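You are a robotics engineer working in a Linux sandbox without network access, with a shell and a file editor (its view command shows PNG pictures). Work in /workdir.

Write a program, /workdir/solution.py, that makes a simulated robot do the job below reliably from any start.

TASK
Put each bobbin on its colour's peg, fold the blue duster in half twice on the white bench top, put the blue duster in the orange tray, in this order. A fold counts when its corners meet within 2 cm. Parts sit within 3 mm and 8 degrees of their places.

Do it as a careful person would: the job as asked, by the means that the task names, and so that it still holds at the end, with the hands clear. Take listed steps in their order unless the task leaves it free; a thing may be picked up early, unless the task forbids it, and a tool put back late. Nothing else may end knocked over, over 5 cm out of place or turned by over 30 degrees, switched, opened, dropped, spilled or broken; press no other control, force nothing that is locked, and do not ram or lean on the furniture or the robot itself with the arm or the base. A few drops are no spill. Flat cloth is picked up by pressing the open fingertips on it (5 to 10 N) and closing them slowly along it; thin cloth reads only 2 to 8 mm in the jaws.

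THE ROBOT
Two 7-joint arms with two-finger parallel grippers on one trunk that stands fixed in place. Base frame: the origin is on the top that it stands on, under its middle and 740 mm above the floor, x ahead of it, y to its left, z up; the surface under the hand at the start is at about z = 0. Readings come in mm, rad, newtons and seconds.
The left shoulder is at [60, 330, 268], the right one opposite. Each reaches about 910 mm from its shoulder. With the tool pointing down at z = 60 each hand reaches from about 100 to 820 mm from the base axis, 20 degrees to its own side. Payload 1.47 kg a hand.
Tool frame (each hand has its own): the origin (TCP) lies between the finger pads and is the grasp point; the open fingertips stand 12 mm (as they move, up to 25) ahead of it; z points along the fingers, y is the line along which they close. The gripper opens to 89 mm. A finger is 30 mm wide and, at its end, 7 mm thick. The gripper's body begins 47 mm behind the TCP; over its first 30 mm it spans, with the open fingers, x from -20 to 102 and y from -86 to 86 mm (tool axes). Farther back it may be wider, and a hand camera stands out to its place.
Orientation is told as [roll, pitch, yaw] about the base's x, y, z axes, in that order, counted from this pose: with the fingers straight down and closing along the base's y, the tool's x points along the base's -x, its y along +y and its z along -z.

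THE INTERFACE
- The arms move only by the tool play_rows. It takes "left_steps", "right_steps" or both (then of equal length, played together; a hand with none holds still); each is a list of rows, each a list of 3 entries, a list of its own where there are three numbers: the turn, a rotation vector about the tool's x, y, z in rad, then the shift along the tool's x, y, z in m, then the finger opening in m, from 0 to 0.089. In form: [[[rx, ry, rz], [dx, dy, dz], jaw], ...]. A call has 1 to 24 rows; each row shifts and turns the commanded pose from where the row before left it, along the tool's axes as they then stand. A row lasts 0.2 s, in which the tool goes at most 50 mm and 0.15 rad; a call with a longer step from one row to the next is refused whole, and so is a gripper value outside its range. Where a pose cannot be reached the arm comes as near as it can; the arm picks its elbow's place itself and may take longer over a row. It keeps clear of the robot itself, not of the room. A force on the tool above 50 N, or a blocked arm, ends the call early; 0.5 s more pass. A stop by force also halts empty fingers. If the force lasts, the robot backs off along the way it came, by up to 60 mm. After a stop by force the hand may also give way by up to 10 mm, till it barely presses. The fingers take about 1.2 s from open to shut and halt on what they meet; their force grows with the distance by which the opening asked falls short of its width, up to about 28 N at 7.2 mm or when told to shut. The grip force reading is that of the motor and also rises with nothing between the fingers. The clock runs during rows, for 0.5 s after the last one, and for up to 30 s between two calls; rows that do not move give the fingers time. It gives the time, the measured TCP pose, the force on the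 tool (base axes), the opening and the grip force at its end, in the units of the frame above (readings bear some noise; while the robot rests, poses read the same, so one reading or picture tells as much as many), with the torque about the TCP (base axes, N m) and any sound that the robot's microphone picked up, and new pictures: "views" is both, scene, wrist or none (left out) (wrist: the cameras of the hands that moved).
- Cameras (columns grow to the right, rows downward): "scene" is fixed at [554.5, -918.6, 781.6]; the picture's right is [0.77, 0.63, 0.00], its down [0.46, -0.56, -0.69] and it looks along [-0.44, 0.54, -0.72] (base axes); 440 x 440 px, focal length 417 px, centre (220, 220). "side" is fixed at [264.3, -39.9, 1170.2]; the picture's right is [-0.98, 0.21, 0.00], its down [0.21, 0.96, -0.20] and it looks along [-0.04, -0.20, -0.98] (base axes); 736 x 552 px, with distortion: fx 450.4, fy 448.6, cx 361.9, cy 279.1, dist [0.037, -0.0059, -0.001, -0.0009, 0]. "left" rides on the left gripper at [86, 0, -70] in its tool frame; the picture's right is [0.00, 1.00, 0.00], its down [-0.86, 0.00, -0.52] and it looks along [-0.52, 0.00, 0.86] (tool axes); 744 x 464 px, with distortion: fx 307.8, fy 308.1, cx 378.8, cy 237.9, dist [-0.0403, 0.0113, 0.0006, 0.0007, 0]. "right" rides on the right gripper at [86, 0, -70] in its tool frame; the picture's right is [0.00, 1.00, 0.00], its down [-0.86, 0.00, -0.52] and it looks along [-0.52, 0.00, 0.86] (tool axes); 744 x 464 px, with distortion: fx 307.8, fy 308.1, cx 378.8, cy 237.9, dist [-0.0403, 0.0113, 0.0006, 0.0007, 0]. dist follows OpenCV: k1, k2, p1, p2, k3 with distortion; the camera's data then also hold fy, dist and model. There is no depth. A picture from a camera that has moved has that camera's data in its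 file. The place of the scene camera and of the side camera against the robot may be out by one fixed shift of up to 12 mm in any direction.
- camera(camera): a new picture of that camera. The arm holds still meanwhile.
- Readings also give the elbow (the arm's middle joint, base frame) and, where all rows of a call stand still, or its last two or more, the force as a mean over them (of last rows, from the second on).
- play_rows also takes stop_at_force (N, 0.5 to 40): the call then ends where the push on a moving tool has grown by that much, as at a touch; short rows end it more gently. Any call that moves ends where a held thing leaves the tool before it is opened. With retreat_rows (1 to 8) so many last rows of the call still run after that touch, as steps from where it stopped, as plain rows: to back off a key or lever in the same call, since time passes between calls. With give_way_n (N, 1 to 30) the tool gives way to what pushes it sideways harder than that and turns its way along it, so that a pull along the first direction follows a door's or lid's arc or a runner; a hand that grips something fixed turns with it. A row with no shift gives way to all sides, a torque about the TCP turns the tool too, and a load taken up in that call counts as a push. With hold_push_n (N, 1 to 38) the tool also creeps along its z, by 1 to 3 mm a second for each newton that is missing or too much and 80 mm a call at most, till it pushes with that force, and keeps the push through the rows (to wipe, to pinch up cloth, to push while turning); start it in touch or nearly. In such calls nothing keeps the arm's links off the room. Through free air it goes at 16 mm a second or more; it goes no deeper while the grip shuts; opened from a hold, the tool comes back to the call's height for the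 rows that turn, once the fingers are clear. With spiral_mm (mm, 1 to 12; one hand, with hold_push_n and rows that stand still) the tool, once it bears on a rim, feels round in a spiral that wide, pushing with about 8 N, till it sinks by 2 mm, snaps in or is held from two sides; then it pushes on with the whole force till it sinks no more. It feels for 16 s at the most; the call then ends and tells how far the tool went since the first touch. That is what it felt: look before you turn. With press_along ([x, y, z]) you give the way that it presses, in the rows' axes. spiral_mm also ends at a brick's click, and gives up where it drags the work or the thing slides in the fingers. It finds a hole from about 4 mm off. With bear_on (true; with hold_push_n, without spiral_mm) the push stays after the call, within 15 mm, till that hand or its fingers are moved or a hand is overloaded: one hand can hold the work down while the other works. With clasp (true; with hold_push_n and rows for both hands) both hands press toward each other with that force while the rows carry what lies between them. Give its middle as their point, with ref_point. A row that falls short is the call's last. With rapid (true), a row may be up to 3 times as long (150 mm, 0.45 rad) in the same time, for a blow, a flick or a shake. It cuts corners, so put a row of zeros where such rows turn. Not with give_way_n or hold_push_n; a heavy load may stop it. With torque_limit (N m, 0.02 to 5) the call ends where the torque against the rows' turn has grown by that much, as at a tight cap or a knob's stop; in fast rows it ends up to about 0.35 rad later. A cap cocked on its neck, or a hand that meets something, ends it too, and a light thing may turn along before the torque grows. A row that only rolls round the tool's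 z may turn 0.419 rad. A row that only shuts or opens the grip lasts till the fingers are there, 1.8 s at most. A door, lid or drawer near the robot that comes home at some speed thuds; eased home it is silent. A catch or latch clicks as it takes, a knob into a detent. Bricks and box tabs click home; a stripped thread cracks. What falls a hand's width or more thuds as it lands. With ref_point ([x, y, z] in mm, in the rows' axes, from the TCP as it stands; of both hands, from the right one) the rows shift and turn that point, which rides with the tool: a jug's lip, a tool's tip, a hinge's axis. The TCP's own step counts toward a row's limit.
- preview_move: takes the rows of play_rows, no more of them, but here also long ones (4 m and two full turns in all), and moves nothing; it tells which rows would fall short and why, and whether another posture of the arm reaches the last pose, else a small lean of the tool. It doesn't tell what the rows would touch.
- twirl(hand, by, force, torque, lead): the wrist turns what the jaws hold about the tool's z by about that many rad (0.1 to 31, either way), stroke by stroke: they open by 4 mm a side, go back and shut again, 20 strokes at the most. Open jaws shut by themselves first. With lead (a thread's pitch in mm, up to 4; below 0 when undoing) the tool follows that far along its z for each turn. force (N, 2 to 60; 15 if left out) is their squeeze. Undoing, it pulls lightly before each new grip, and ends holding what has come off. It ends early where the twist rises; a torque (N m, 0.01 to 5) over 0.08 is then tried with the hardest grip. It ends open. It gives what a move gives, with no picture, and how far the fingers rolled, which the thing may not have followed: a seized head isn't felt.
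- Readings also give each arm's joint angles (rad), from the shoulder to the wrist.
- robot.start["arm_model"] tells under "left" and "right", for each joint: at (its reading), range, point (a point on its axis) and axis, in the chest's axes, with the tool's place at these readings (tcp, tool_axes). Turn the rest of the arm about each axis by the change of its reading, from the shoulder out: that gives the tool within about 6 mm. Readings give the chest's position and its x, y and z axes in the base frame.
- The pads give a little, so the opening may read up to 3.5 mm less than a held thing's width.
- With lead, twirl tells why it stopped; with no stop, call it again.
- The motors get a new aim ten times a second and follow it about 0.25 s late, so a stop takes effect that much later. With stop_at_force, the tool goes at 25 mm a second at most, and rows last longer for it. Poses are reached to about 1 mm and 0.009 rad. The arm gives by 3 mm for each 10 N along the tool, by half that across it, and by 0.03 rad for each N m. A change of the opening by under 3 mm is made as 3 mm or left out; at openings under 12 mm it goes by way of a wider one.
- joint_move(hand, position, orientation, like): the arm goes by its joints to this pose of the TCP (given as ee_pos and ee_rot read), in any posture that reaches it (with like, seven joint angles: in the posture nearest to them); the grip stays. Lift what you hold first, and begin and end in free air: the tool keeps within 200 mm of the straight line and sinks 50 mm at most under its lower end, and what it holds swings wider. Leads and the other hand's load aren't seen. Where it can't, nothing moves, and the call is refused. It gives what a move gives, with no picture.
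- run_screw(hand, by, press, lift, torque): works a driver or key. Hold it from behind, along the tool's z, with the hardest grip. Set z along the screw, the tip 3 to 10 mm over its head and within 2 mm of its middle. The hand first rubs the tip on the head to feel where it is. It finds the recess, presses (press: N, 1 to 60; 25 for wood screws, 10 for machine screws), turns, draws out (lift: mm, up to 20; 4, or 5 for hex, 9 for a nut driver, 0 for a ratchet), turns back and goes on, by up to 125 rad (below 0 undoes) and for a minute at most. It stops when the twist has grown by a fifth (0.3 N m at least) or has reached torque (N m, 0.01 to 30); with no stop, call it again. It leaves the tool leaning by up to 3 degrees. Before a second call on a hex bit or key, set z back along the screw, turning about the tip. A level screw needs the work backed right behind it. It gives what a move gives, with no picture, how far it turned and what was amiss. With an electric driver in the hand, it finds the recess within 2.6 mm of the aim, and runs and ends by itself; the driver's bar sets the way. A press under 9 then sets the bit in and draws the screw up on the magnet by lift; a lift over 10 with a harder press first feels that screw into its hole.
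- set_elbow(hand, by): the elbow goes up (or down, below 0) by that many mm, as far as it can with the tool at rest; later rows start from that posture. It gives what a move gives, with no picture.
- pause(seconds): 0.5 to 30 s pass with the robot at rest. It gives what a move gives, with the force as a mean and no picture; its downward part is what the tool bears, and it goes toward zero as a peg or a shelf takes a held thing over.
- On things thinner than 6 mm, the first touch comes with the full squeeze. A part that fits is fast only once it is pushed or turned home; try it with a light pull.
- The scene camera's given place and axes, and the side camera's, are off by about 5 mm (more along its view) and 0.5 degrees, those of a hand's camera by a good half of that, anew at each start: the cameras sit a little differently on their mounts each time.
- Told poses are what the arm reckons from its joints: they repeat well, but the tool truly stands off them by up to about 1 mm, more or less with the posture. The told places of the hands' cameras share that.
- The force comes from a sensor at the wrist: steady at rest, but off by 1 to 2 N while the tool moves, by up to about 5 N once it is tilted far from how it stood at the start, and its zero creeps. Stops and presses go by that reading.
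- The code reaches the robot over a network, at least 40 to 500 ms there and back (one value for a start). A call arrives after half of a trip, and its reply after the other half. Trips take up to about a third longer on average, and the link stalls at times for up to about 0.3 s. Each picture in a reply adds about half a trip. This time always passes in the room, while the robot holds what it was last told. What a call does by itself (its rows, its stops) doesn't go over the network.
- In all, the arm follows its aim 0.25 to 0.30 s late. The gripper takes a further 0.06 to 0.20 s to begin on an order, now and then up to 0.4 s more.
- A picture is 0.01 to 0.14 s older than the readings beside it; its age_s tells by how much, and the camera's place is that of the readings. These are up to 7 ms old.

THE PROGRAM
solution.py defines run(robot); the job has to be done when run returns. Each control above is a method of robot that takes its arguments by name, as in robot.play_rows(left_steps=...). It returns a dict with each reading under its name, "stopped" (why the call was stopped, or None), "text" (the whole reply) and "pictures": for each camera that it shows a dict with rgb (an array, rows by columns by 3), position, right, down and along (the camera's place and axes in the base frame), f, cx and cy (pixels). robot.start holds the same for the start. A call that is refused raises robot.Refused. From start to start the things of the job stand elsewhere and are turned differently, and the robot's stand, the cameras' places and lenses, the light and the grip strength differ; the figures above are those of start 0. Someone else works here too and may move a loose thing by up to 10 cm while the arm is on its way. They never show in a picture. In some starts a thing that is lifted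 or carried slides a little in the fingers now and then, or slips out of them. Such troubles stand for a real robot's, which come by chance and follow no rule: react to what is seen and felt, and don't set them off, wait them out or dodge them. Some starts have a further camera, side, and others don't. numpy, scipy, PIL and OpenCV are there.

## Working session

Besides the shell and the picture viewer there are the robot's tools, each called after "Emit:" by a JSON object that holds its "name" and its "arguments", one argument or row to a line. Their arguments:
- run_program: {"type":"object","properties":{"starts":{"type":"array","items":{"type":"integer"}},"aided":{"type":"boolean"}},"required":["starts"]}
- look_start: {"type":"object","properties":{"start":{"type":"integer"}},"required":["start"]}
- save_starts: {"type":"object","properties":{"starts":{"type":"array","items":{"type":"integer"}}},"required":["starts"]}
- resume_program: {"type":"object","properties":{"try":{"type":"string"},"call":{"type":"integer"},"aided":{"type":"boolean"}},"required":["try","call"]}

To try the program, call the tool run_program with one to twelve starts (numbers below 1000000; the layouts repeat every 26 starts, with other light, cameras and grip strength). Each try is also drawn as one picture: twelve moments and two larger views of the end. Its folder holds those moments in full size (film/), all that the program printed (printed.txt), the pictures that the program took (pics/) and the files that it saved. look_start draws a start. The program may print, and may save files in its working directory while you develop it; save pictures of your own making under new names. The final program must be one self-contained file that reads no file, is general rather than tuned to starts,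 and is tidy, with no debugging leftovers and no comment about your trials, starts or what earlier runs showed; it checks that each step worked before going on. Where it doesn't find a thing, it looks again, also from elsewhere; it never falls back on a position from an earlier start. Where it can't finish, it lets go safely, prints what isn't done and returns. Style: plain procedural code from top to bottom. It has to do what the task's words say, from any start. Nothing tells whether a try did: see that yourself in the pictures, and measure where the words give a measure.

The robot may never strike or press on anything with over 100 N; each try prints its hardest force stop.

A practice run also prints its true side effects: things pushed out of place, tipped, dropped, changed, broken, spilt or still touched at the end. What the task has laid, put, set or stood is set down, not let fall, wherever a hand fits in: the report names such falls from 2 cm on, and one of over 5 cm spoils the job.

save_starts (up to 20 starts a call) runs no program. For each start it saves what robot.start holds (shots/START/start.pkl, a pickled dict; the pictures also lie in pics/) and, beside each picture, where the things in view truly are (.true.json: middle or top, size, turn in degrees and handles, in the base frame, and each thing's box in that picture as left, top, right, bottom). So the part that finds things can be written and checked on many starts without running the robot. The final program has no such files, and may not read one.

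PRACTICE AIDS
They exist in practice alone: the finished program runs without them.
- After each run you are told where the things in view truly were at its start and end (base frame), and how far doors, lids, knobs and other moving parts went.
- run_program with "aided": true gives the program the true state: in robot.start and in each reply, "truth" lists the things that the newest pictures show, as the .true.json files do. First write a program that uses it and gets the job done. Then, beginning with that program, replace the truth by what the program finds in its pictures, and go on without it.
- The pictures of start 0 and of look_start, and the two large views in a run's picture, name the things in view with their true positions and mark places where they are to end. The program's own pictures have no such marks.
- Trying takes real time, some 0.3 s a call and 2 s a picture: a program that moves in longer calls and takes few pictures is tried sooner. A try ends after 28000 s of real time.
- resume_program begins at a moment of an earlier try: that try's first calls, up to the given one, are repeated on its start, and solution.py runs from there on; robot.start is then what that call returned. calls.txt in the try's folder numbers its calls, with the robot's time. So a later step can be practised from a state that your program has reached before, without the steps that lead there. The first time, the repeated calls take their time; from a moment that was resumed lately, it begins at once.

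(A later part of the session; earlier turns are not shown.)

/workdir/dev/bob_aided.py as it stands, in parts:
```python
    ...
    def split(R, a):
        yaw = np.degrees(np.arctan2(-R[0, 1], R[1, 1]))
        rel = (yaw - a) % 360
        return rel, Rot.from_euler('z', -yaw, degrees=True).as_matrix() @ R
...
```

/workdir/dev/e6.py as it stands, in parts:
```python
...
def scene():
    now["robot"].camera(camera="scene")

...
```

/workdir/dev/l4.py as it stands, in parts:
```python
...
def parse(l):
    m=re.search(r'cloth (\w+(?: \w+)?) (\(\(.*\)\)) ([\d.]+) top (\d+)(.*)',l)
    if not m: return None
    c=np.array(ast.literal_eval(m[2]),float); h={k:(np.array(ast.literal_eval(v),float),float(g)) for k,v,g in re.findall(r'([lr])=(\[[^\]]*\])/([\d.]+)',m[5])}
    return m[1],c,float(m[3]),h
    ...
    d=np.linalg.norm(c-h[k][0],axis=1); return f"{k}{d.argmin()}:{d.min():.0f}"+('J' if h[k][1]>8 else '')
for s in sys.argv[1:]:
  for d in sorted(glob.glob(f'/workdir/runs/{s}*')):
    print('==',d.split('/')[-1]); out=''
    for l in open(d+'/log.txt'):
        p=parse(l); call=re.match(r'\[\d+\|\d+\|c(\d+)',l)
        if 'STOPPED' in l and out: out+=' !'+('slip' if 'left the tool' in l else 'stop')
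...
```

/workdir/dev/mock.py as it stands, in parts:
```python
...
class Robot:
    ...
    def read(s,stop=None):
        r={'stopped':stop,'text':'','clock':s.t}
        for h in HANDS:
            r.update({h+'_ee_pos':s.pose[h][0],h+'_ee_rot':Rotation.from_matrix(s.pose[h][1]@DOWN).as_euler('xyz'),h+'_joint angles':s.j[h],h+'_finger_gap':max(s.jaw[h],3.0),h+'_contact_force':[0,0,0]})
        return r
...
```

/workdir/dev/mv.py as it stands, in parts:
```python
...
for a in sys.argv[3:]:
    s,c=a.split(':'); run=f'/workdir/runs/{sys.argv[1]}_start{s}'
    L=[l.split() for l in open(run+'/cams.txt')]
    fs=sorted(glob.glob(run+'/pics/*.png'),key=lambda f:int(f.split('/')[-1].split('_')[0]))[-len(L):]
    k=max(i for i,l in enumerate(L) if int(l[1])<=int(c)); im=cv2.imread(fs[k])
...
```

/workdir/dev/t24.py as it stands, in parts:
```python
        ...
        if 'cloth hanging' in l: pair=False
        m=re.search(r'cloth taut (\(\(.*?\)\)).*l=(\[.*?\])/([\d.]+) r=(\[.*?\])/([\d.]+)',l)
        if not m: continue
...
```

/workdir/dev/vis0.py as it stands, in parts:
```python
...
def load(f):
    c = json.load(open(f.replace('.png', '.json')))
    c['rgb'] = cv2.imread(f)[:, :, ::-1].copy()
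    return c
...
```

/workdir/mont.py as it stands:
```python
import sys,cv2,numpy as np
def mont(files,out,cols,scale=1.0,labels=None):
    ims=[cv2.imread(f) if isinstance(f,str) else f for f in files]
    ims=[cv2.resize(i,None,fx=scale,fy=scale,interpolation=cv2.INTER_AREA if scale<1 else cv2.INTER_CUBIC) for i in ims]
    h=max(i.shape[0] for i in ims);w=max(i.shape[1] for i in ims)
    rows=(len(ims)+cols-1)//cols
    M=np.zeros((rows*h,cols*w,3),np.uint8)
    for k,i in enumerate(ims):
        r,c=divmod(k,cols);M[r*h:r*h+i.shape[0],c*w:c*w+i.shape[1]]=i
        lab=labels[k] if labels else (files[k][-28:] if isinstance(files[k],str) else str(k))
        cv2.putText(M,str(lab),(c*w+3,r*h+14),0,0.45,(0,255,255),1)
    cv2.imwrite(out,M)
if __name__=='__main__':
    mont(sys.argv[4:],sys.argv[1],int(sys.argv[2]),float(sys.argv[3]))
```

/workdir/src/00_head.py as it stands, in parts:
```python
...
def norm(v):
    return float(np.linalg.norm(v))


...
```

View /workdir/v/a.png

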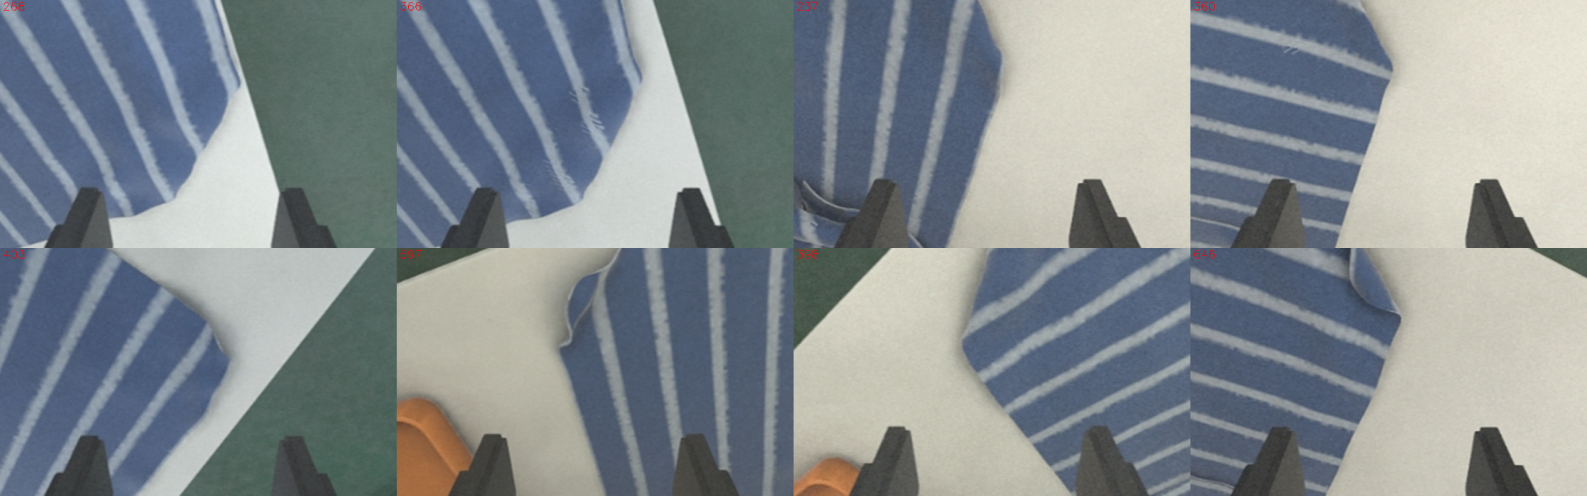

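```bash
cd /workdir && cat > dev/l5.py <<'E'
import sys,re,glob,ast,numpy as np
exec(open('/workdir/dev/l4.py').read().split('for s in sys.argv')[0])
rows=[]
for d in sorted(glob.glob(f'/workdir/runs/{sys.argv[1]}*')):
    last={}; free=[]; L=open(d+'/log.txt').readlines()
    for n,l in enumerate(L):
        p=parse(l); call=re.match(r'\[\d+\|\d+\|c(\d+)',l)
        if not p: continue
        tag,c,op,h=p
        if tag.startswith('pinched'):
            k=tag[8]; dd=np.linalg.norm(c-h[k][0],axis=1)
            if dd.min()<45: last[dd.argmin()]=int(dd.min())
        if tag=='taut':
            free=[]
            dl,dr=(np.linalg.norm(c-h[k][0],axis=1) for k in 'lr')
            if max(dl.min(),dr.min())<40 and (dl.argmin()-dr.argmin())%2:
                for i,k in ((dl.argmin(),'l'),(dr.argmin(),'r')):
                    j=[j for j in range(4) if (j-i)%2 and j not in (dl.argmin(),dr.argmin())][0]
                    free.append((j,k,c[j,0]-h[k][0][0],c[j,2],last.get(j,-1)))
        if tag=='survey' and free:
            seen=ast.literal_eval(L[n-1][L[n-1].index('(('):])
            for j,k,dx,z,pz in free:
                near=min(seen,key=lambda s:np.linalg.norm(np.array(s[0])-c[j,:2])); e=np.linalg.norm(np.array(near[0])-c[j,:2])
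                rows.append((round(dx),f"{d[-2:]}:{call[1]}{k} dx{dx:.0f} z{z:.0f} p{pz} {'ok' if e<8 and near[1]>0.3 else 'EAR'}"))
            free=[]
print(' | '.join(r for _,r in sorted(rows)))
E
python3 dev/l5.py 035
```

```text
Traceback (most recent call last):
  File "/workdir/dev/l5.py", line 23, in <module>
    near=min(seen,key=lambda s:np.linalg.norm(np.array(s[0])-c[j,:2])); e=np.linalg.norm(np.array(near[0])-c[j,:2])
  File "/workdir/dev/l5.py", line 23, in <lambda>
    near=min(seen,key=lambda s:np.linalg.norm(np.array(s[0])-c[j,:2])); e=np.linalg.norm(np.array(near[0])-c[j,:2])
                                                       ~^^^
TypeError: 'float' object is not subscriptable
```

```bash
cd /workdir && sed -i "s/seen=ast.literal_eval(L\[n-1\]\[L\[n-1\].index('(('):\])/seen=ast.literal_eval(L[n-1][L[n-1].index('(('):].strip()[:-1]+',)')/" dev/l5.py && python3 dev/l5.py 035
```

```text
43:592r dx-89 z62 p40 ok | 35:211l dx-70 z47 p-1 ok | 40:563l dx-68 z50 p1 EAR | 76:249l dx-68 z43 p-1 ok | 43:641l dx-63 z89 p4 ok | 35:711l dx-60 z75 p6 ok | 40:306r dx-60 z42 p17 ok | 43:302r dx-58 z55 p4 ok | 35:587r dx-57 z37 p1 EAR | 26:679l dx-54 z62 p18 EAR | 35:636l dx-52 z30 p1 ok | 26:221r dx-51 z101 p-1 EAR | 40:403r dx-51 z64 p3 ok | 30:323r dx-48 z60 p1 EAR | 30:460r dx-47 z53 p6 ok | 33:600l dx-45 z92 p37 ok | 30:534r dx-42 z63 p16 EAR | 43:351r dx-40 z40 p37 EAR | 43:253r dx-39 z40 p26 EAR | 43:542l dx-39 z57 p1 ok | 43:253l dx-38 z41 p-1 ok | 26:764r dx-37 z105 p21 EAR | 35:538l dx-37 z36 p24 ok | 26:556l dx-36 z82 p29 EAR | 33:600r dx-35 z48 p10 ok | 26:442r dx-34 z76 p42 ok | 30:582l dx-33 z38 p5 ok | 26:556r dx-32 z52 p19 ok | 28:319r dx-32 z41 p32 ok | 30:678l dx-30 z50 p5 EAR | 35:489r dx-30 z49 p21 ok | 43:400l dx-30 z49 p3 EAR | 30:752r dx-29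 z100 p1 EAR | 33:425r dx-28 z54 p16 ok | 40:403l dx-28 z56 p35 ok | 40:355l dx-27 z32 p27 ok | 43:302l dx-27 z43 p2 EAR | 43:351l dx-27 z53 p13 ok | 47:214l dx-27 z46 p-1 ok | 33:350r dx-26 z54 p10 EAR | 35:538r dx-26 z48 p8 EAR | 37:553r dx-26 z65 p21 ok | 40:306l dx-26 z116 p30 EAR | 43:542r dx-26 z56 p30 EAR | 28:319l dx-25 z52 p13 ok | 30:323l dx-25 z8 p34 EAR | 30:412r dx-25 z30 p24 ok | 40:486l dx-24 z70 p3 ok | 67:337l dx-24 z49 p-1 ok | 40:355r dx-23 z41 p1 EAR | 40:486r dx-23 z45 p26 EAR | 40:687r dx-22 z57 p5 EAR | 30:630l dx-21 z37 p5 ok | 30:534l dx-20 z32 p20 ok | 30:630r dx-20 z74 p26 EAR | 30:460l dx-19 z75 p10 EAR | 35:211r dx-19 z35 p26 ok | 30:412l dx-18 z59 p5 EAR | 26:679r dx-17 z100 p3 EAR | 28:229r dx-17 z35 p37 ok | 43:641r dx-17 z52 p11 EAR | 26:221l dx-16 z53 p-1 ok | 35:636r dx-16 z55 p10 EAR | 30:233r dx-14 z33 p11 ok | 30:678r dx-13 z79 p22 ok | 26:764l dx-11 z143 p31 EAR | 31:533l dx-11 z51 p24 ok | 37:553l dx-11 z153 p1 EAR | 37:601r dx-11 z35 p15 ok | 40:612l dx-11 z84 p16 EAR | 31:213l dx-10 z86 p-1 ok | 26:344l dx-9 z53 p1 ok | 76:249r dx-9 z33 p17 ok | 26:344r dx-8 z93 p1 EAR | 35:587l dx-8 z41 p9 EAR | 30:233l dx-6 z95 p-1 ok | 43:400r dx-6 z73 p1 ok | 31:533r dx-5 z74 p20 ok | 37:601l dx-5 z59 p5 EAR | 35:489l dx-4 z57 p6 EAR | 40:563r dx-4 z48 p2 EAR | 26:630r dx-1 z72 p28 EAR | 43:592l dx-1 z48 p15 EAR | 35:711r dx0 z51 p10 EAR | 40:612r dx1 z85 p1 ok | 26:630l dx2 z53 p19 ok | 33:276l dx2 z426 p-1 EAR | 33:276r dx2 z80 p30 ok | 33:425l dx2 z403 p31 EAR | 26:442l dx3 z94 p5 ok | 30:752l dx3 z88 p25 ok | 33:350l dx4 z340 p31 EAR | 33:551r dx9 z63 p18 ok | 47:214r dx11 z29 p3 ok | 30:582r dx13 z69 p4 EAR | 31:213r dx19 z33 p24 ok | 67:337r dx19 z34 p20 ok | 28:229l dx22 z112 p-1 ok | 33:551l dx25 z132 p31 EAR | 40:687l dx29 z334 p37 EAR
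```

```bash
cd /workdir && ls runs/035_start43/pics | head -4 && cat $(ls runs/035_start43/pics/*scene*.json 2>/dev/null | head -1) 2>/dev/null | head -c 600; cat start0/pics/000_scene.json | head -c 500; sed -n 1,75p src/20_see.py
```

```text
000_left.json
000_left.png
000_right.json
000_right.png
{"position": [1075.6, -333.4, 796.3], "right": [0.1064, 0.9943, 0.0], "down": [0.6335, -0.0678, -0.7708], "along": [-0.7664, 0.082, -0.6371], "f": 332.5, "cx": 220.0, "cy": 220.0, "age_s": 0.04}{"position": [554.5, -918.6, 781.6], "right": [0.7748, 0.6323, 0.0], "down": [0.4557, -0.5584, -0.6931], "along": [-0.4382, 0.537, -0.7208], "f": 417.0, "cx": 220.0, "cy": 220.0, "age_s": 0.03}
# ---------------------------------------------------------------- pictures

def corrected(picture, correction):
    """The picture with its camera shifted and turned, in the camera's own axes."""
    frame = np.array([picture["right"], picture["down"], picture["along"]], float).T
    return {"rgb": picture["rgb"], "told": picture, "place": np.array(picture["position"], float) + frame @ correction[:3],
            "frame": frame @ Rotation.from_rotvec(correction[3:], degrees=True).as_matrix(),
            "matrix": np.array([[picture["f"], 0, picture["cx"]], [0, picture.get("fy", picture["f"]), picture["cy"]], [0, 0, 1.0]]),
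            "dist": np.array(picture.get("dist", [0.0] * 5), float)}


def look(hand):
    view = corrected(now["robot"].camera(camera=hand)["pictures"][hand], now[hand + " camera"])
    view["free"] = free_of_fingers(view, hand)
    return view


def free_of_fingers(view, hand):
    """Mask of the part of a hand camera's picture that its own fingers do not hide."""
    mask = np.full(view["rgb"].shape[:2], 255, np.uint8)
    half = gap_of(hand) / 2
    for side in (-1, 1):
        for outline in (((half - 3, 28), (half + 12, 28), (half + 19, 5), (half + 22, -22), (half - 3, -22)),
                        ((half + 19, -8), (half + 62, -40), (half + 62, -50), (half - 3, -50), (half - 3, -20))):
            corners = np.array([(x, side * y, z) for x in (-18, 18) for y, z in outline])
            pixels = np.column_stack(project(view, corners @ axes_of(hand).T + place_of(hand)))
            cv2.fillConvexPoly(mask, cv2.convexHull(pixels[pixels[:, 0] > -9000].astype(np.int32)), 0)
    mask[-22:] = 0
    return mask


def project(view, points):
    local = (np.asarray(points, float) - view["place"]) @ view["frame"]
    depth = np.maximum(local[..., 2], 1e-3)
    x, y = local[..., 0] / depth, local[..., 1] / depth
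    square = np.minimum(x * x + y * y, 9.0)
    k1, k2, p1, p2, k3 = view["dist"]
    radial = 1 + square * (k1 + square * (k2 + square * k3))
    u = view["matrix"][0, 0] * (x * radial + 2 * p1 * x * y + p2 * (square + 2 * x * x)) + view["matrix"][0, 2]
    v = view["matrix"][1, 1] * (y * radial + p1 * (square + 2 * y * y) + 2 * p2 * x * y) + view["matrix"][1, 2]
    return np.where(square < 9, u, -9999.0), np.where(square < 9, v, -9999.0)


def rays(view, pixels):
    flat = cv2.undistortPoints(np.asarray(pixels, float).reshape(-1, 1, 2), view["matrix"], view["dist"]).reshape(-1, 2)
    return np.column_stack([flat, np.ones(len(flat))]) @ view["frame"].T


def on_level(view, pixels, z):
    """Where the pixels' rays meet the level z."""
    lines = rays(view, pixels)
    return (view["place"] + lines * ((z - view["place"][2]) / lines[:, 2:]))[:, :2]


def sample(view, xy, z, image=None):
    """Colours at a two-dimensional array of points at heights z, and which of them are in sight."""
    u, v = (c.astype(np.float32) for c in project(view, np.dstack([xy, np.broadcast_to(z, xy.shape[:2])])))
    colours = cv2.remap(np.ascontiguousarray(view["rgb"] if image is None else image), u, v, cv2.INTER_LINEAR)
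    return colours.astype(np.float32), cv2.remap(view["free"], u, v, cv2.INTER_LINEAR) == 255


def grid(low, high, cell):
    return np.dstack(np.meshgrid(np.arange(low[0], high[0], cell), np.arange(low[1], high[1], cell), indexing="ij"))


def bench_white(view):
    """The colour that the bench has in this picture."""
    if "white" not in view:
        colours, seen = sample(view, grid((-150, -900), (now["front"] - 20, 700), 12.0), 0)
        colours = colours[seen & (colours.min(axis=2) > 0.75 * colours.max(axis=2)) & (colours.max(axis=2) > 70)]
        view["white"] = np.median(colours, axis=0) if len(colours) > 20 else vec(150, 150, 150)
    return view["white"]
```

```bash
cd /workdir && cat > dev/ears.py <<'E'
import sys,re,glob,ast,json,cv2,numpy as np
exec(open('/workdir/dev/l4.py').read().split('for s in sys.argv')[0])
ims=[]
for a in sys.argv[2:]:
    s,c=a.split(':'); run=f'/workdir/runs/{sys.argv[1]}_start{s}'
    L=[l.split() for l in open(run+'/cams.txt')]; fs=sorted(glob.glob(run+'/pics/*.png'),key=lambda f:int(f.split('/')[-1].split('_')[0]))[-len(L):]
    ev=[(int(re.match(r'\[\d+\|\d+\|c(\d+)',l)[1]),parse(l)) for l in open(run+'/log.txt') if 'cloth taut' in l]
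    call,(tag,C,op,h)=[e for e in ev if e[0]<int(c)][-1]
    k=max(i for i,l in enumerate(L) if int(l[1])<=call); im=cv2.imread(fs[k]); J=json.load(open(fs[k][:-3]+'json'))
    loc=(C-J['position'])@np.array([J['right'],J['down'],J['along']]).T; px=loc[:,:2]/loc[:,2:]*J['f']+220
    m=px.mean(0); W=int(np.ptp(px,axis=0).max()*1.25); S=330
    o=cv2.resize(cv2.getRectSubPix(im,(W,W),tuple(map(float,m))),(S,S),interpolation=cv2.INTER_CUBIC); o=np.clip(255*(o/255.)**0.8*1.1,0,255).astype(np.uint8)
    for p in px: cv2.circle(o,tuple(((p-m)*S/W+S/2).astype(int).tolist()),2,(0,0,255),-1)
    cv2.putText(o,a,(4,16),0,0.55,(0,0,255),1); ims.append(o)
ims+=[ims[0]*0]*(-len(ims)%4)
cv2.imwrite('/workdir/v/a.png',np.vstack([np.hstack(ims[i:i+4]) for i in range(0,len(ims),4)]))
E
python3 dev/ears.py 035 43:253 43:302 43:351 43:400 40:306 40:355 30:460 30:534 35:489 35:538 26:344 26:630
```

```text
(no output)
```

View /workdir/v/a.png

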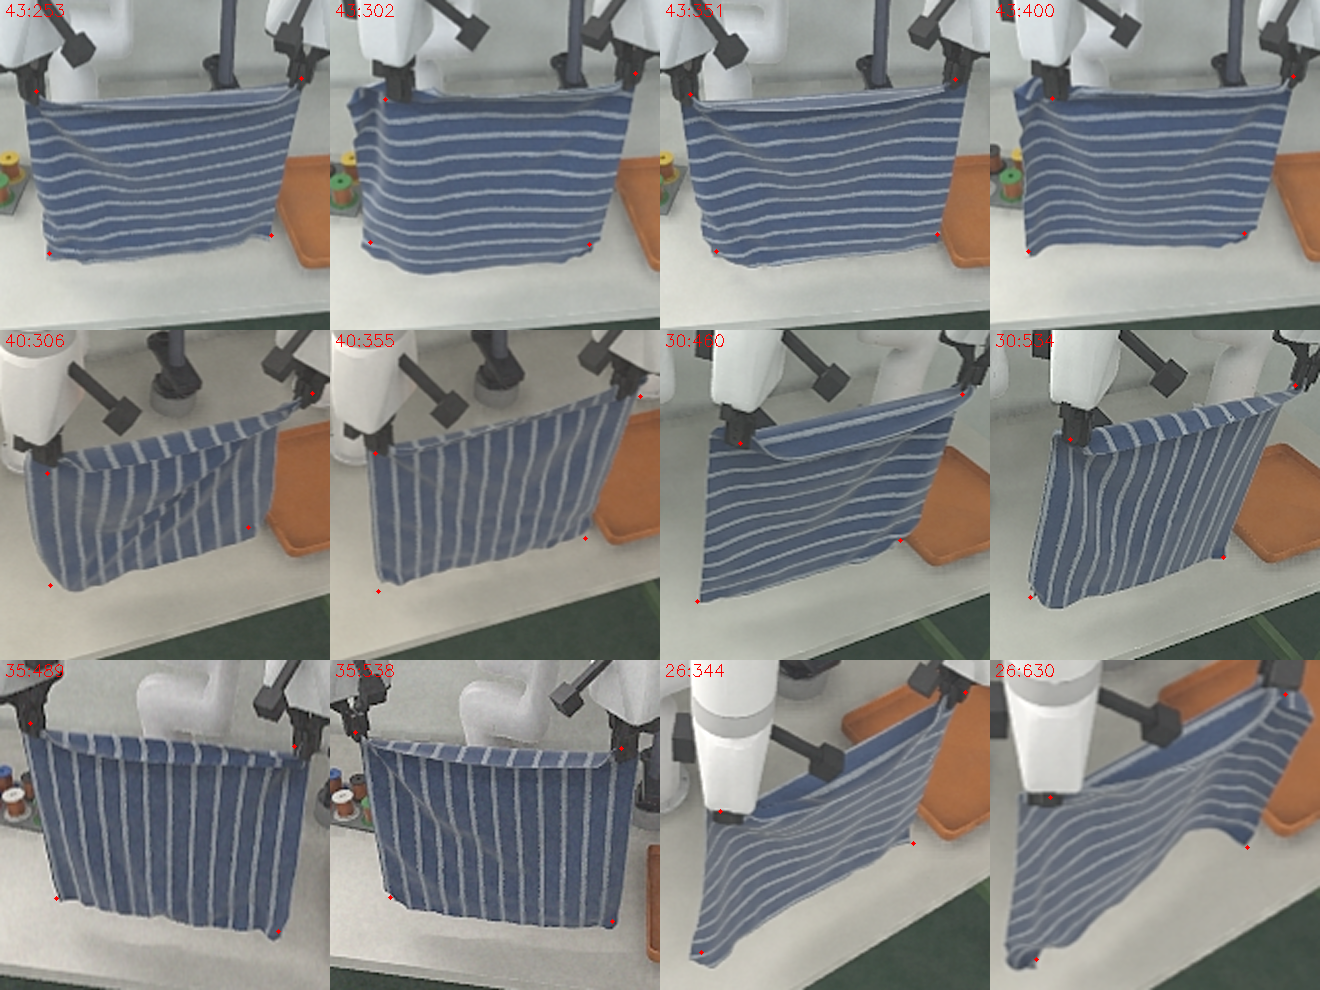

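```bash
cd /workdir && cat > /tmp/a.py <<'E'
import sys,re,glob,ast,numpy as np
exec(open('/workdir/dev/l4.py').read().split('for s in sys.argv')[0])
out=[]
for d in sorted(glob.glob('/workdir/runs/035*'))+sorted(glob.glob('/workdir/runs/013*')):
    s=int(d.split('start')[1])%26; edge=460 if s in (0,1,2,3,7,8,9,12,16,19,20,21) else 510
    seen=set()
    for l in open(d+'/log.txt'):
        p=parse(l); call=re.match(r'\[\d+\|\d+\|c(\d+)',l)
        if p and p[0] in('survey','trailing'):
            for c in p[1]:
                if c[0]>edge-2 and tuple(c) not in seen: seen.add(tuple(c)); out.append((int(c[0]-edge),int(c[2]),d[-2:]+':'+call[1]))
print(sorted(out))
E
python3 /tmp/a.py; python3 - <<'E'
import json,glob,cv2,numpy as np
best=[]
for f in glob.glob('/workdir/shots/*/pics/*scene.json')+glob.glob('/workdir/runs/035*/pics/000_scene.json'):
    J=json.load(open(f)); best.append((J['position'][2]/max(J['position'][0]-480,1),f,J['position']))
print(sorted(best)[:2]); f=sorted(best)[0][1]
im=cv2.imread(f[:-4]+'png'); cv2.imwrite('/workdir/v/a.png',cv2.resize(im[140:],None,fx=2,fy=2,interpolation=cv2.INTER_CUBIC))
E
```

```text
[(1, 5, '31:213'), (2, 0, '40:403'), (2, 1, '14:233'), (2, 2, '35:211'), (4, -53, '40:505'), (10, 7, '47:214'), (13, -34, '30:323'), (20, -27, 't9:241'), (28, -9, '43:438')]
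[(1.208593332144767, '/workdir/runs/035_start67/pics/000_scene.json', [1040.9, -306.0, 677.9]), (1.276359600443951, '/workdir/shots/17/pics/000_scene.json', [1020.6, -676.1, 690.0])]
```

View /workdir/v/a.png

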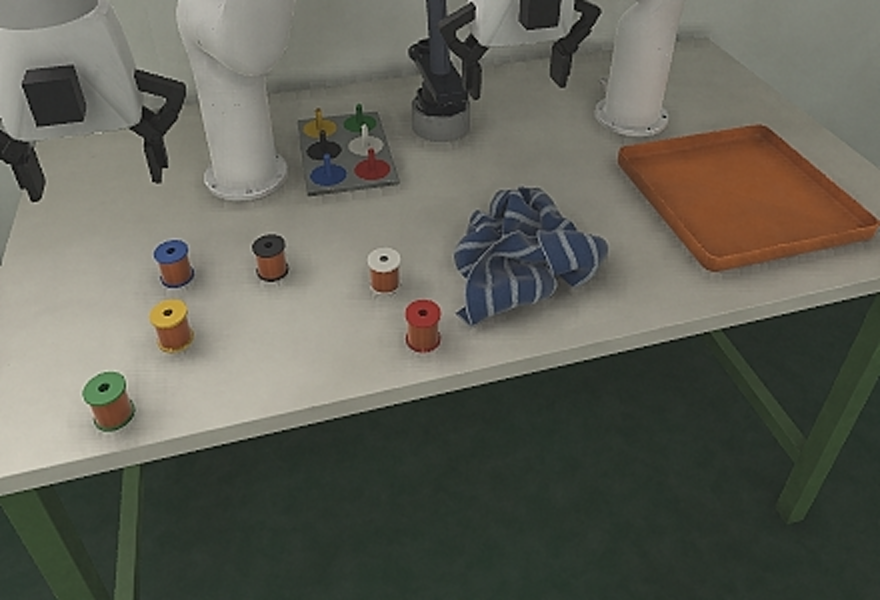

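```bash
cd /workdir; grep -n -A22 "def slide_over_edge" dev/src_033/50_cloth.py; for r in 030 031 032 033; do grep -E "slid|survey|touched" runs/${r}_start6/log.txt | cut -c1-190 | tail -6; echo; done; grep -h touched runs/035_start2*/log.txt | awk '$NF=="0"' | head -5
```

```text
463:def slide_over_edge(duster):
464-    """Draws the folded duster along its diagonal, by the corner that joins all its layers, till its fold juts out over the edge."""
465-    front_left, _, back_right, _ = quadrangle_of(duster)
466-    corner = {"tip": front_left, "inward": unit(back_right - front_left), "score": 1.0}
467-    short = now["edge"] + TUNE["jut"] - np.mean(fold_ends(duster), axis=0)[0]
468-    park("right")
469-    plan = corner_plan("left", corner)
470-    if plan and pinch_corner("left", corner, plan, 8.0):
471-        shift = (short - TUNE["drawn"]) * corner["inward"] / corner["inward"][0]
472-        carry({"left": [grip_of("left") + (*shift, 0, 0)]}, 8.0)
473-        cloth_log("slid")
474-        let_go(["left"])
475-
476-
477-def take_at_edge(ends):
478-    """Takes a fold that juts out over the edge by its faces, with one finger of each hand under it. Tells whether both hold."""
479-    poses = {}
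480-    for hand, (_, y) in zip(HANDS, ends):
481-        go(hand, jaw=70.0)
482-        for roll in (55, 50, 45, 40):
483-            axes = slanted(hand, 90, lean_at(ends[0][1] - ends[1][1]), roll)
484-            place = vec(now["edge"] + 7, y, 10) - FINGER_REACH * axes[:, 2]
485-            if posture(hand, place + (18, 0, -18), axes) is not None and travel(hand, place + (18, 0, 90), axes):
[598|8|c4]    cloth survey ((312, -266, 1), (304, -266, 14), (293, -271, 7), (306, -272, 11)) 0.26 top 24
[614|28|c12] touched left [470.1 -91.8  24.6] [-0.6 -0.8] 0
[627|102|c18]    cloth slid ((354, -216, 1), (348, -214, 14), (337, -219, 7), (349, -220, 11)) 0.25 top 26 l=[504, -57, 7]/6.4
[645|131|c29]    cloth survey ((354, -216, 1), (347, -214, 14), (336, -219, 7), (349, -220, 11)) 0.25 top 22
[712|394|c65]    cloth survey ((416, 85, 18), (416, 113, 5), (421, 91, 11), (416, 84, 7)) 0.26 top 38


[587|123|c18]    cloth survey ((316, -220, 1), (312, -220, 13), (297, -222, 4), (305, -226, 7)) 0.26 top 19
[600|138|c25] touched left [490.5 -57.7  24.9] [-0.7 -0.7] 0
[613|203|c31]    cloth slid ((366, -199, 1), (363, -198, 13), (348, -202, 6), (356, -205, 8)) 0.25 top 26 l=[509, -41, 8]/3.5
[631|231|c42]    cloth survey ((366, -199, 1), (363, -198, 13), (348, -202, 5), (355, -205, 8)) 0.25 top 34
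[695|462|c73]    cloth survey ((400, 84, 8), (352, 90, 5), (384, 89, 7), (374, 77, 5)) 0.26 top 46

[587|159|c18]    cloth survey ((300, -232, 1), (294, -225, 14), (283, -231, 9), (297, -231, 12)) 0.27 top 19
[602|182|c26] touched left [467.2 -53.8  25.1] [-0.6 -0.8] 0
[616|265|c32]    cloth slid ((386, -193, 1), (380, -187, 13), (370, -194, 4), (379, -196, 8)) 0.24 top 26 l=[506, -16, 8]/3.5
[633|304|c43]    cloth survey ((386, -193, 1), (380, -187, 13), (370, -194, 4), (379, -196, 8)) 0.25 top 28
[704|559|c74]    cloth survey ((372, 53, 16), (338, 81, 5), (377, 53, 11), (373, 52, 10)) 0.25 top 42

[267|486|c171] touched left [ 286.3 -238.5   23.8] [ 0.2 -1. ] 0
[314|697|c191] touched right [ 324.5 -256.7   22.7] [-0.9 -0.4] 0
[390|935|c229] touched left [ 394.1 -181.4   22.6] [-0.7 -0.7] 0
[413|1043|c240] touched right [ 304.3 -507.4   22.3] [-0.2  1. ] 0
[484|1221|c276] touched right [ 397.8 -202.4   22.7] [-0.8 -0.5] 0
```

```bash
cd /workdir && cat dev/mock.py; cat dev/off.py; cat build.py; sed -n '/def park/,/^$/p;/def rise/,/^$/p;/def hover_posture/,/^$/p;/def side_of/,/^$/p;/def on_holder/,/^$/p' src/*.py
```

```text
exec(open('/workdir/dev/off.py').read())
np.set_printoptions(precision=0)
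layout=int(sys.argv[1]); T=truth(layout)
FRONT=round(T['cloth tray']['top'][0]+190,-1); TY=T['cloth tray']['top'][1]; TX=FRONT-190
LO=np.array([-300.,-1100.])
def base():
    im=np.zeros((1100,2100,3),np.uint8); im[:]=(40,65,55)
    im[int(FRONT-680-LO[0]):int(FRONT+10-LO[0]), int(TY-1025-LO[1]):int(TY+255-LO[1])]=165
    im[int(TX-136-LO[0]):int(TX+136-LO[0]), int(TY-136-LO[1]):int(TY+136-LO[1])]=(160,85,45)
    return im
def poly(pts,ang=0):
    im=base(); m=np.zeros(im.shape[:2],np.uint8)
    cv2.fillPoly(m,[(np.array(pts)-LO)[:,::-1].round().astype(np.int32)],1)
    X,Y=np.nonzero(m); s=(X*toward(ang)[0]+Y*toward(ang)[1])%33<6
    im[X,Y]=np.where(s[:,None],(110,120,135),(50,65,95)); return im
h=T['bobbin holder']; now.update(front=FRONT,holder=vec(*h['centre'][:2],h['yaw']),tray=vec(TX,TY,0)); yc=beside_tray(0); ys=spreading_place()
rect=lambda x0,x1,y0,y1:[(x0,y0),(x1,y0),(x1,y1),(x0,y1)]
SK=float(sys.argv[2]) if len(sys.argv)>2 else 0
rot=lambda p:(np.array(p)-np.mean(p,axis=0))@plane_turn(SK).T+np.mean(p,axis=0)
x=FRONT-130; yl=min(TY-176,150)-60; ya=TY-136-55-16
STATES={'heap':poly([(x-110,yc-60),(x+20,yc-140),(x+80,yc-20),(x+40,yc+100),(x-90,yc+90)],20),
 'kite':poly([(x,yl),(x+95,yl-95),(x,yl-490),(x-95,yl-95)],45), 'tri':poly([(FRONT-240,ya),(FRONT-60,ya-210),(FRONT-240,ya-360),(FRONT-250,ya-440)],40),
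 'flat':poly(rect(FRONT-300,FRONT-12,ys-195,ys+195)), 'half':poly(rot(rect(FRONT-224,FRONT-35,yc-189,yc+189)),SK), 'quarter':poly(rect(FRONT-160,FRONT+35,min(TY-262,70)-95,min(TY-262,70)+95)), 'tray':poly(rect(TX-95,TX+95,TY-95,TY+95))}
W=['heap']; TAG=['']; worst={}
def cloth_log(tag,duster=None,scene=False):
    if tag=='survey': print(W[0],end=' ')
    low=[f'{k[0]} {v[0]:.0f} {v[1]}' for k,v in worst.items() if v[0]<8]; worst.clear()
    if low: print('   LOG',tag,*low)
    W[0]={'hanging':'kite','taut':'tri' if W[0]=='kite' else 'flat','ridge laid':{'flat':'half','half':'quarter'}.get(W[0],'tray')}.get(tag,W[0])
def keep(t): pass
def trace(*a):
    if a[0]=='edge': print(a[1][0],a[2].round(),a[3] and (round(a[3][0]),a[3][1]),a[4],end='; ')
st=pickle.load(open('/workdir/shots/0/start.pkl','rb'))
class Robot:
    class Refused(Exception): pass
    def __init__(s):
        s.start=st; s.j={h:np.array(st[h+'_joint angles']) for h in HANDS}; s.jaw={h:89. for h in HANDS}
        s.pose={h:forward(h,s.j[h])[:2] for h in HANDS}; s.t=0
    def read(s,stop=None):
        r={'stopped':stop,'text':'','clock':s.t}
        for h in HANDS:
            r.update({h+'_ee_pos':s.pose[h][0],h+'_ee_rot':Rotation.from_matrix(s.pose[h][1]@DOWN).as_euler('xyz'),h+'_joint angles':s.j[h],h+'_finger_gap':max(s.jaw[h],3.0),h+'_contact_force':[0,0,0]})
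        return r
    def pause(s,seconds): s.t+=seconds; return s.read()
    def preview_move(s,**k): return s.read()
    def joint_move(s,hand,position,orientation,like):
        s.j[hand]=np.array(like); s.pose[hand]=forward(hand,s.j[hand])[:2]; s.t+=2; return s.read()
    def play_rows(s,**k):
        s.t+=0.7
        for i in range(len(k.get('left_steps') or k['right_steps'])):
            s.t+=0.2
            for h in HANDS:
                if h+'_steps' not in k: continue
                r,d,jaw=k[h+'_steps'][i]; p,R=s.pose[h]
                assert norm(d)<=0.05 and norm(r)<=0.15 and 0<=jaw<=0.089,(r,d,jaw)
                s.pose[h]=(p+R@d*1000,R@Rotation.from_rotvec(r).as_matrix()); s.jaw[h]=jaw*1000
                j=inverse(h,*s.pose[h],s.j[h])
                if j is None: print('   UNREACH',h,s.pose[h][0],s.j[h].round(2).tolist())
                else: s.j[h]=j
                c=clearance(h,s.j[h],arm_balls(other_hand(h),s.j[other_hand(h)]))
                if c<worst.get(h,(999,))[0]: worst[h]=(c,s.pose[h][0].round().astype(int).tolist())
                if 'stop_at_force' in k and s.pose[h][0][2]<26 and s.pose[h][0][0]<FRONT+15: return s.read('touch')
        return s.read()
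    def camera(s,camera):
        p,R=s.pose[camera]; F=R@np.array([[0,1,0],[-0.8554,0,-0.518],[-0.518,0,0.8554]]).T
        pic={'position':p+R@[86,0,-70],'right':F[:,0],'down':F[:,1],'along':F[:,2],'f':308,'cx':372,'cy':232,'rgb':None}
        v=corrected(pic,np.zeros(6)); px=np.dstack(np.meshgrid(np.arange(744),np.arange(464))).reshape(-1,2)
        xy=(on_level(v,px,2.0)-LO).reshape(464,744,2).astype(np.float32)
        pic['rgb']=cv2.remap(STATES[W[0]],xy[...,1],xy[...,0],cv2.INTER_LINEAR)
        return {'pictures':{camera:pic}}
robot=Robot(); begin(robot); now['reading']=robot.read()
h=T['bobbin holder']; now.update(front=FRONT,holder=vec(*h['centre'][:2],h['yaw']),colours=list(COLOURS))
TUNE['rounds']=7
fold_duster(); print('time',robot.t)
import sys, glob, json, pickle, os
src=''.join(open(f).read() for f in sorted(glob.glob('/workdir/src/*.py')))
def trace(*a): print(*a)
exec(src)
np.set_printoptions(precision=2,suppress=True,linewidth=200)
read_arm_model(pickle.load(open('/workdir/shots/0/start.pkl','rb')))
now['front']=500.0
def truth(i):
    T = {}
    for j in (i%26, i%26 + 26):
        for f in glob.glob(f'/workdir/shots/{j}/pics/*.true.json'):
            for t in json.load(open(f))['things']: T[t['name']] = t
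    return T
def loadview(f, gap=89, corr=np.zeros(6)):
    c = json.load(open(f.replace('.png', '.json')))
    c['rgb'] = cv2.imread(f)[:, :, ::-1].copy()
    v = corrected(c, corr)
    if 'scene' in f or 'side' in f:
        v['free']=np.full(c['rgb'].shape[:2],255,np.uint8); return v
    cam=np.array([[0,1,0],[-0.8554,0,-0.518],[-0.518,0,0.8554]]).T
    R=v['frame']@cam.T; p=v['place']-R@[86,0,-70]
    now['reading']={'right_ee_pos':p,'right_ee_rot':Rotation.from_matrix(R@DOWN).as_euler('xyz'),'right_finger_gap':gap}
    v['free']=free_of_fingers(v,'right'); v['tcp']=p; v['tool']=R
    return v
sys.path.insert(0,'/workdir')
from mont import mont
def load_state(run):
    f=sorted(glob.glob(run+'/state_*.pkl'))
    if f:
        s=pickle.load(open(f[0],'rb')); now.update({k:s[k] for k in ('front','holder','colours','left camera','right camera')})
def draw_duster(f, gap=89, true=None, lo=None, size=(300,620), scale=1.0):
    hand='left' if 'left' in f else 'right'
    v=loadview(f,gap,now.get(hand+' camera',np.zeros(6))); d=see_duster(v)
    mid=d['middle'] if d else v['tcp'][:2]
    lo=mid-np.array(size)/2 if lo is None else np.array(lo,float)
    xy=grid(lo,lo+np.array(size)-0.01,1/scale); c,seen=sample(v,xy,3.0)
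    im=np.ascontiguousarray(np.clip(c[...,::-1]*1.2,0,255).astype(np.uint8))
    px=lambda p:(int(round((p[1]-lo[1])*scale)),int(round((p[0]-lo[0])*scale)))
    if d:
        for p,h in zip(d['outline'][::2],d['hidden'][::2]): cv2.circle(im,px(p),0,(0,0,0) if h else (0,255,255),-1)
        for k in d['corners']:
            col=(0,200,0) if k['score']>0.35 else (0,0,255)
            if k['score']>0.1:
                for e,l in zip(k['edges'],k['lengths']): cv2.line(im,px(k['tip']),px(k['tip']+e*l),col,1)
            cv2.putText(im,'%d'%(100*k['score']),px(k['tip']-k['inward']*14+vec(4,-8)),0,0.45,col,1)
    for t in (true if true is not None else []): cv2.circle(im,px(t),4+int(min(t[2],60)/6),(255,0,255),1)
    cv2.putText(im,f.split('runs/')[-1].replace('/pics','').replace('start',''),(2,12),0,0.4,(0,0,0),1)
    return im,d
def tile(ims,cols,out='/workdir/v/a.png'):
    h=max(i.shape[0] for i in ims); w=max(i.shape[1] for i in ims)
    ims=[np.pad(i,((0,h-i.shape[0]),(0,w-i.shape[1]),(0,0))) for i in ims]
    ims+=[np.zeros((h,w,3),np.uint8)]*(-len(ims)%cols)
    cv2.imwrite(out,np.vstack([np.hstack(ims[i:i+cols]) for i in range(0,len(ims),cols)]))
import sys, glob, re
src = ''.join(open(f).read() for f in sorted(glob.glob('/workdir/src/*.py')))
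if sys.argv[1:] == ['final']:
    import ast
    drop = set()
    for node in ast.walk(ast.parse(src)):
        if isinstance(node, ast.Expr) and isinstance(node.value, ast.Call) and getattr(node.value.func, 'id', '') in ('trace', 'truth_log', 'keep', 'cloth_log'):
            drop |= set(range(node.lineno, node.end_lineno + 1))
    src = ''.join(l for i, l in enumerate(src.splitlines(True), 1) if i not in drop)
else:
    src += open('/workdir/dev/prelude.py').read() + ''.join('\n' + open(f).read() for f in sys.argv[1:] if f.endswith('.py'))
    import pickle, zlib, base64, os
    for f in sys.argv[1:]:
        if f.endswith('.pkl'):
            s = pickle.load(open(f, 'rb')); s.pop('room', None)
            calls = [l.split() for l in open(os.path.dirname(f) + '/calls.txt') if l[0].isdigit()]
            if '_clock' not in s:
                tag = os.path.basename(f)[6:-4]
                line = [l for l in open(os.path.dirname(f) + '/log.txt') if 'KEPT ' + tag in l][0]
                t = float(line[1:].split('|')[0])
                s['_tag'], s['_clock'] = tag, max(float(c[1]) for c in calls if float(c[1]) < t + 0.8)
            print(f, 'call', [(c[0], c[1], c[3]) for c in calls if abs(float(c[1]) - s['_clock']) < 0.25])
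            src += '_STATES.append(%r)\n' % base64.b64encode(zlib.compress(pickle.dumps(s))).decode()
compile(src, 'solution.py', 'exec')
open('/workdir/solution.py', 'w').write(src)
print(len(src.splitlines()), 'lines')
def on_holder(xy, margin=0.0):
    return np.all(np.abs((xy - now["holder"][:2]) @ plane_turn(now["holder"][2])) < PLATE_HALF + margin, axis=-1)

def side_of(hand):
    return 1 if hand == "left" else -1

def rise(hand, height):
    if place_of(hand)[2] < height - 5:
        go(hand, at(place_of(hand), height))

def park(hand):
    """Takes an empty hand out of the way, high over its own side of the bench."""
    rise(hand, 110)
    for azimuth, height in ((20, 400), (45, 400), (0, 450)):
        azimuth *= side_of(hand)
        if travel(hand, at(foot(hand) + 340 * toward(azimuth), height), pointing(azimuth + 180)):
            return

def hover_posture(hand, place, axes):
    """A posture at hover height from which the hand can sink to a pose; or None."""
    other = other_balls(hand)
    low = posture(hand, place, axes, other)
    high = None if low is None else inverse(hand, at(place, HOVER), axes, low)
    return high if high is not None and clearance(hand, high, other) > 8 else None
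```

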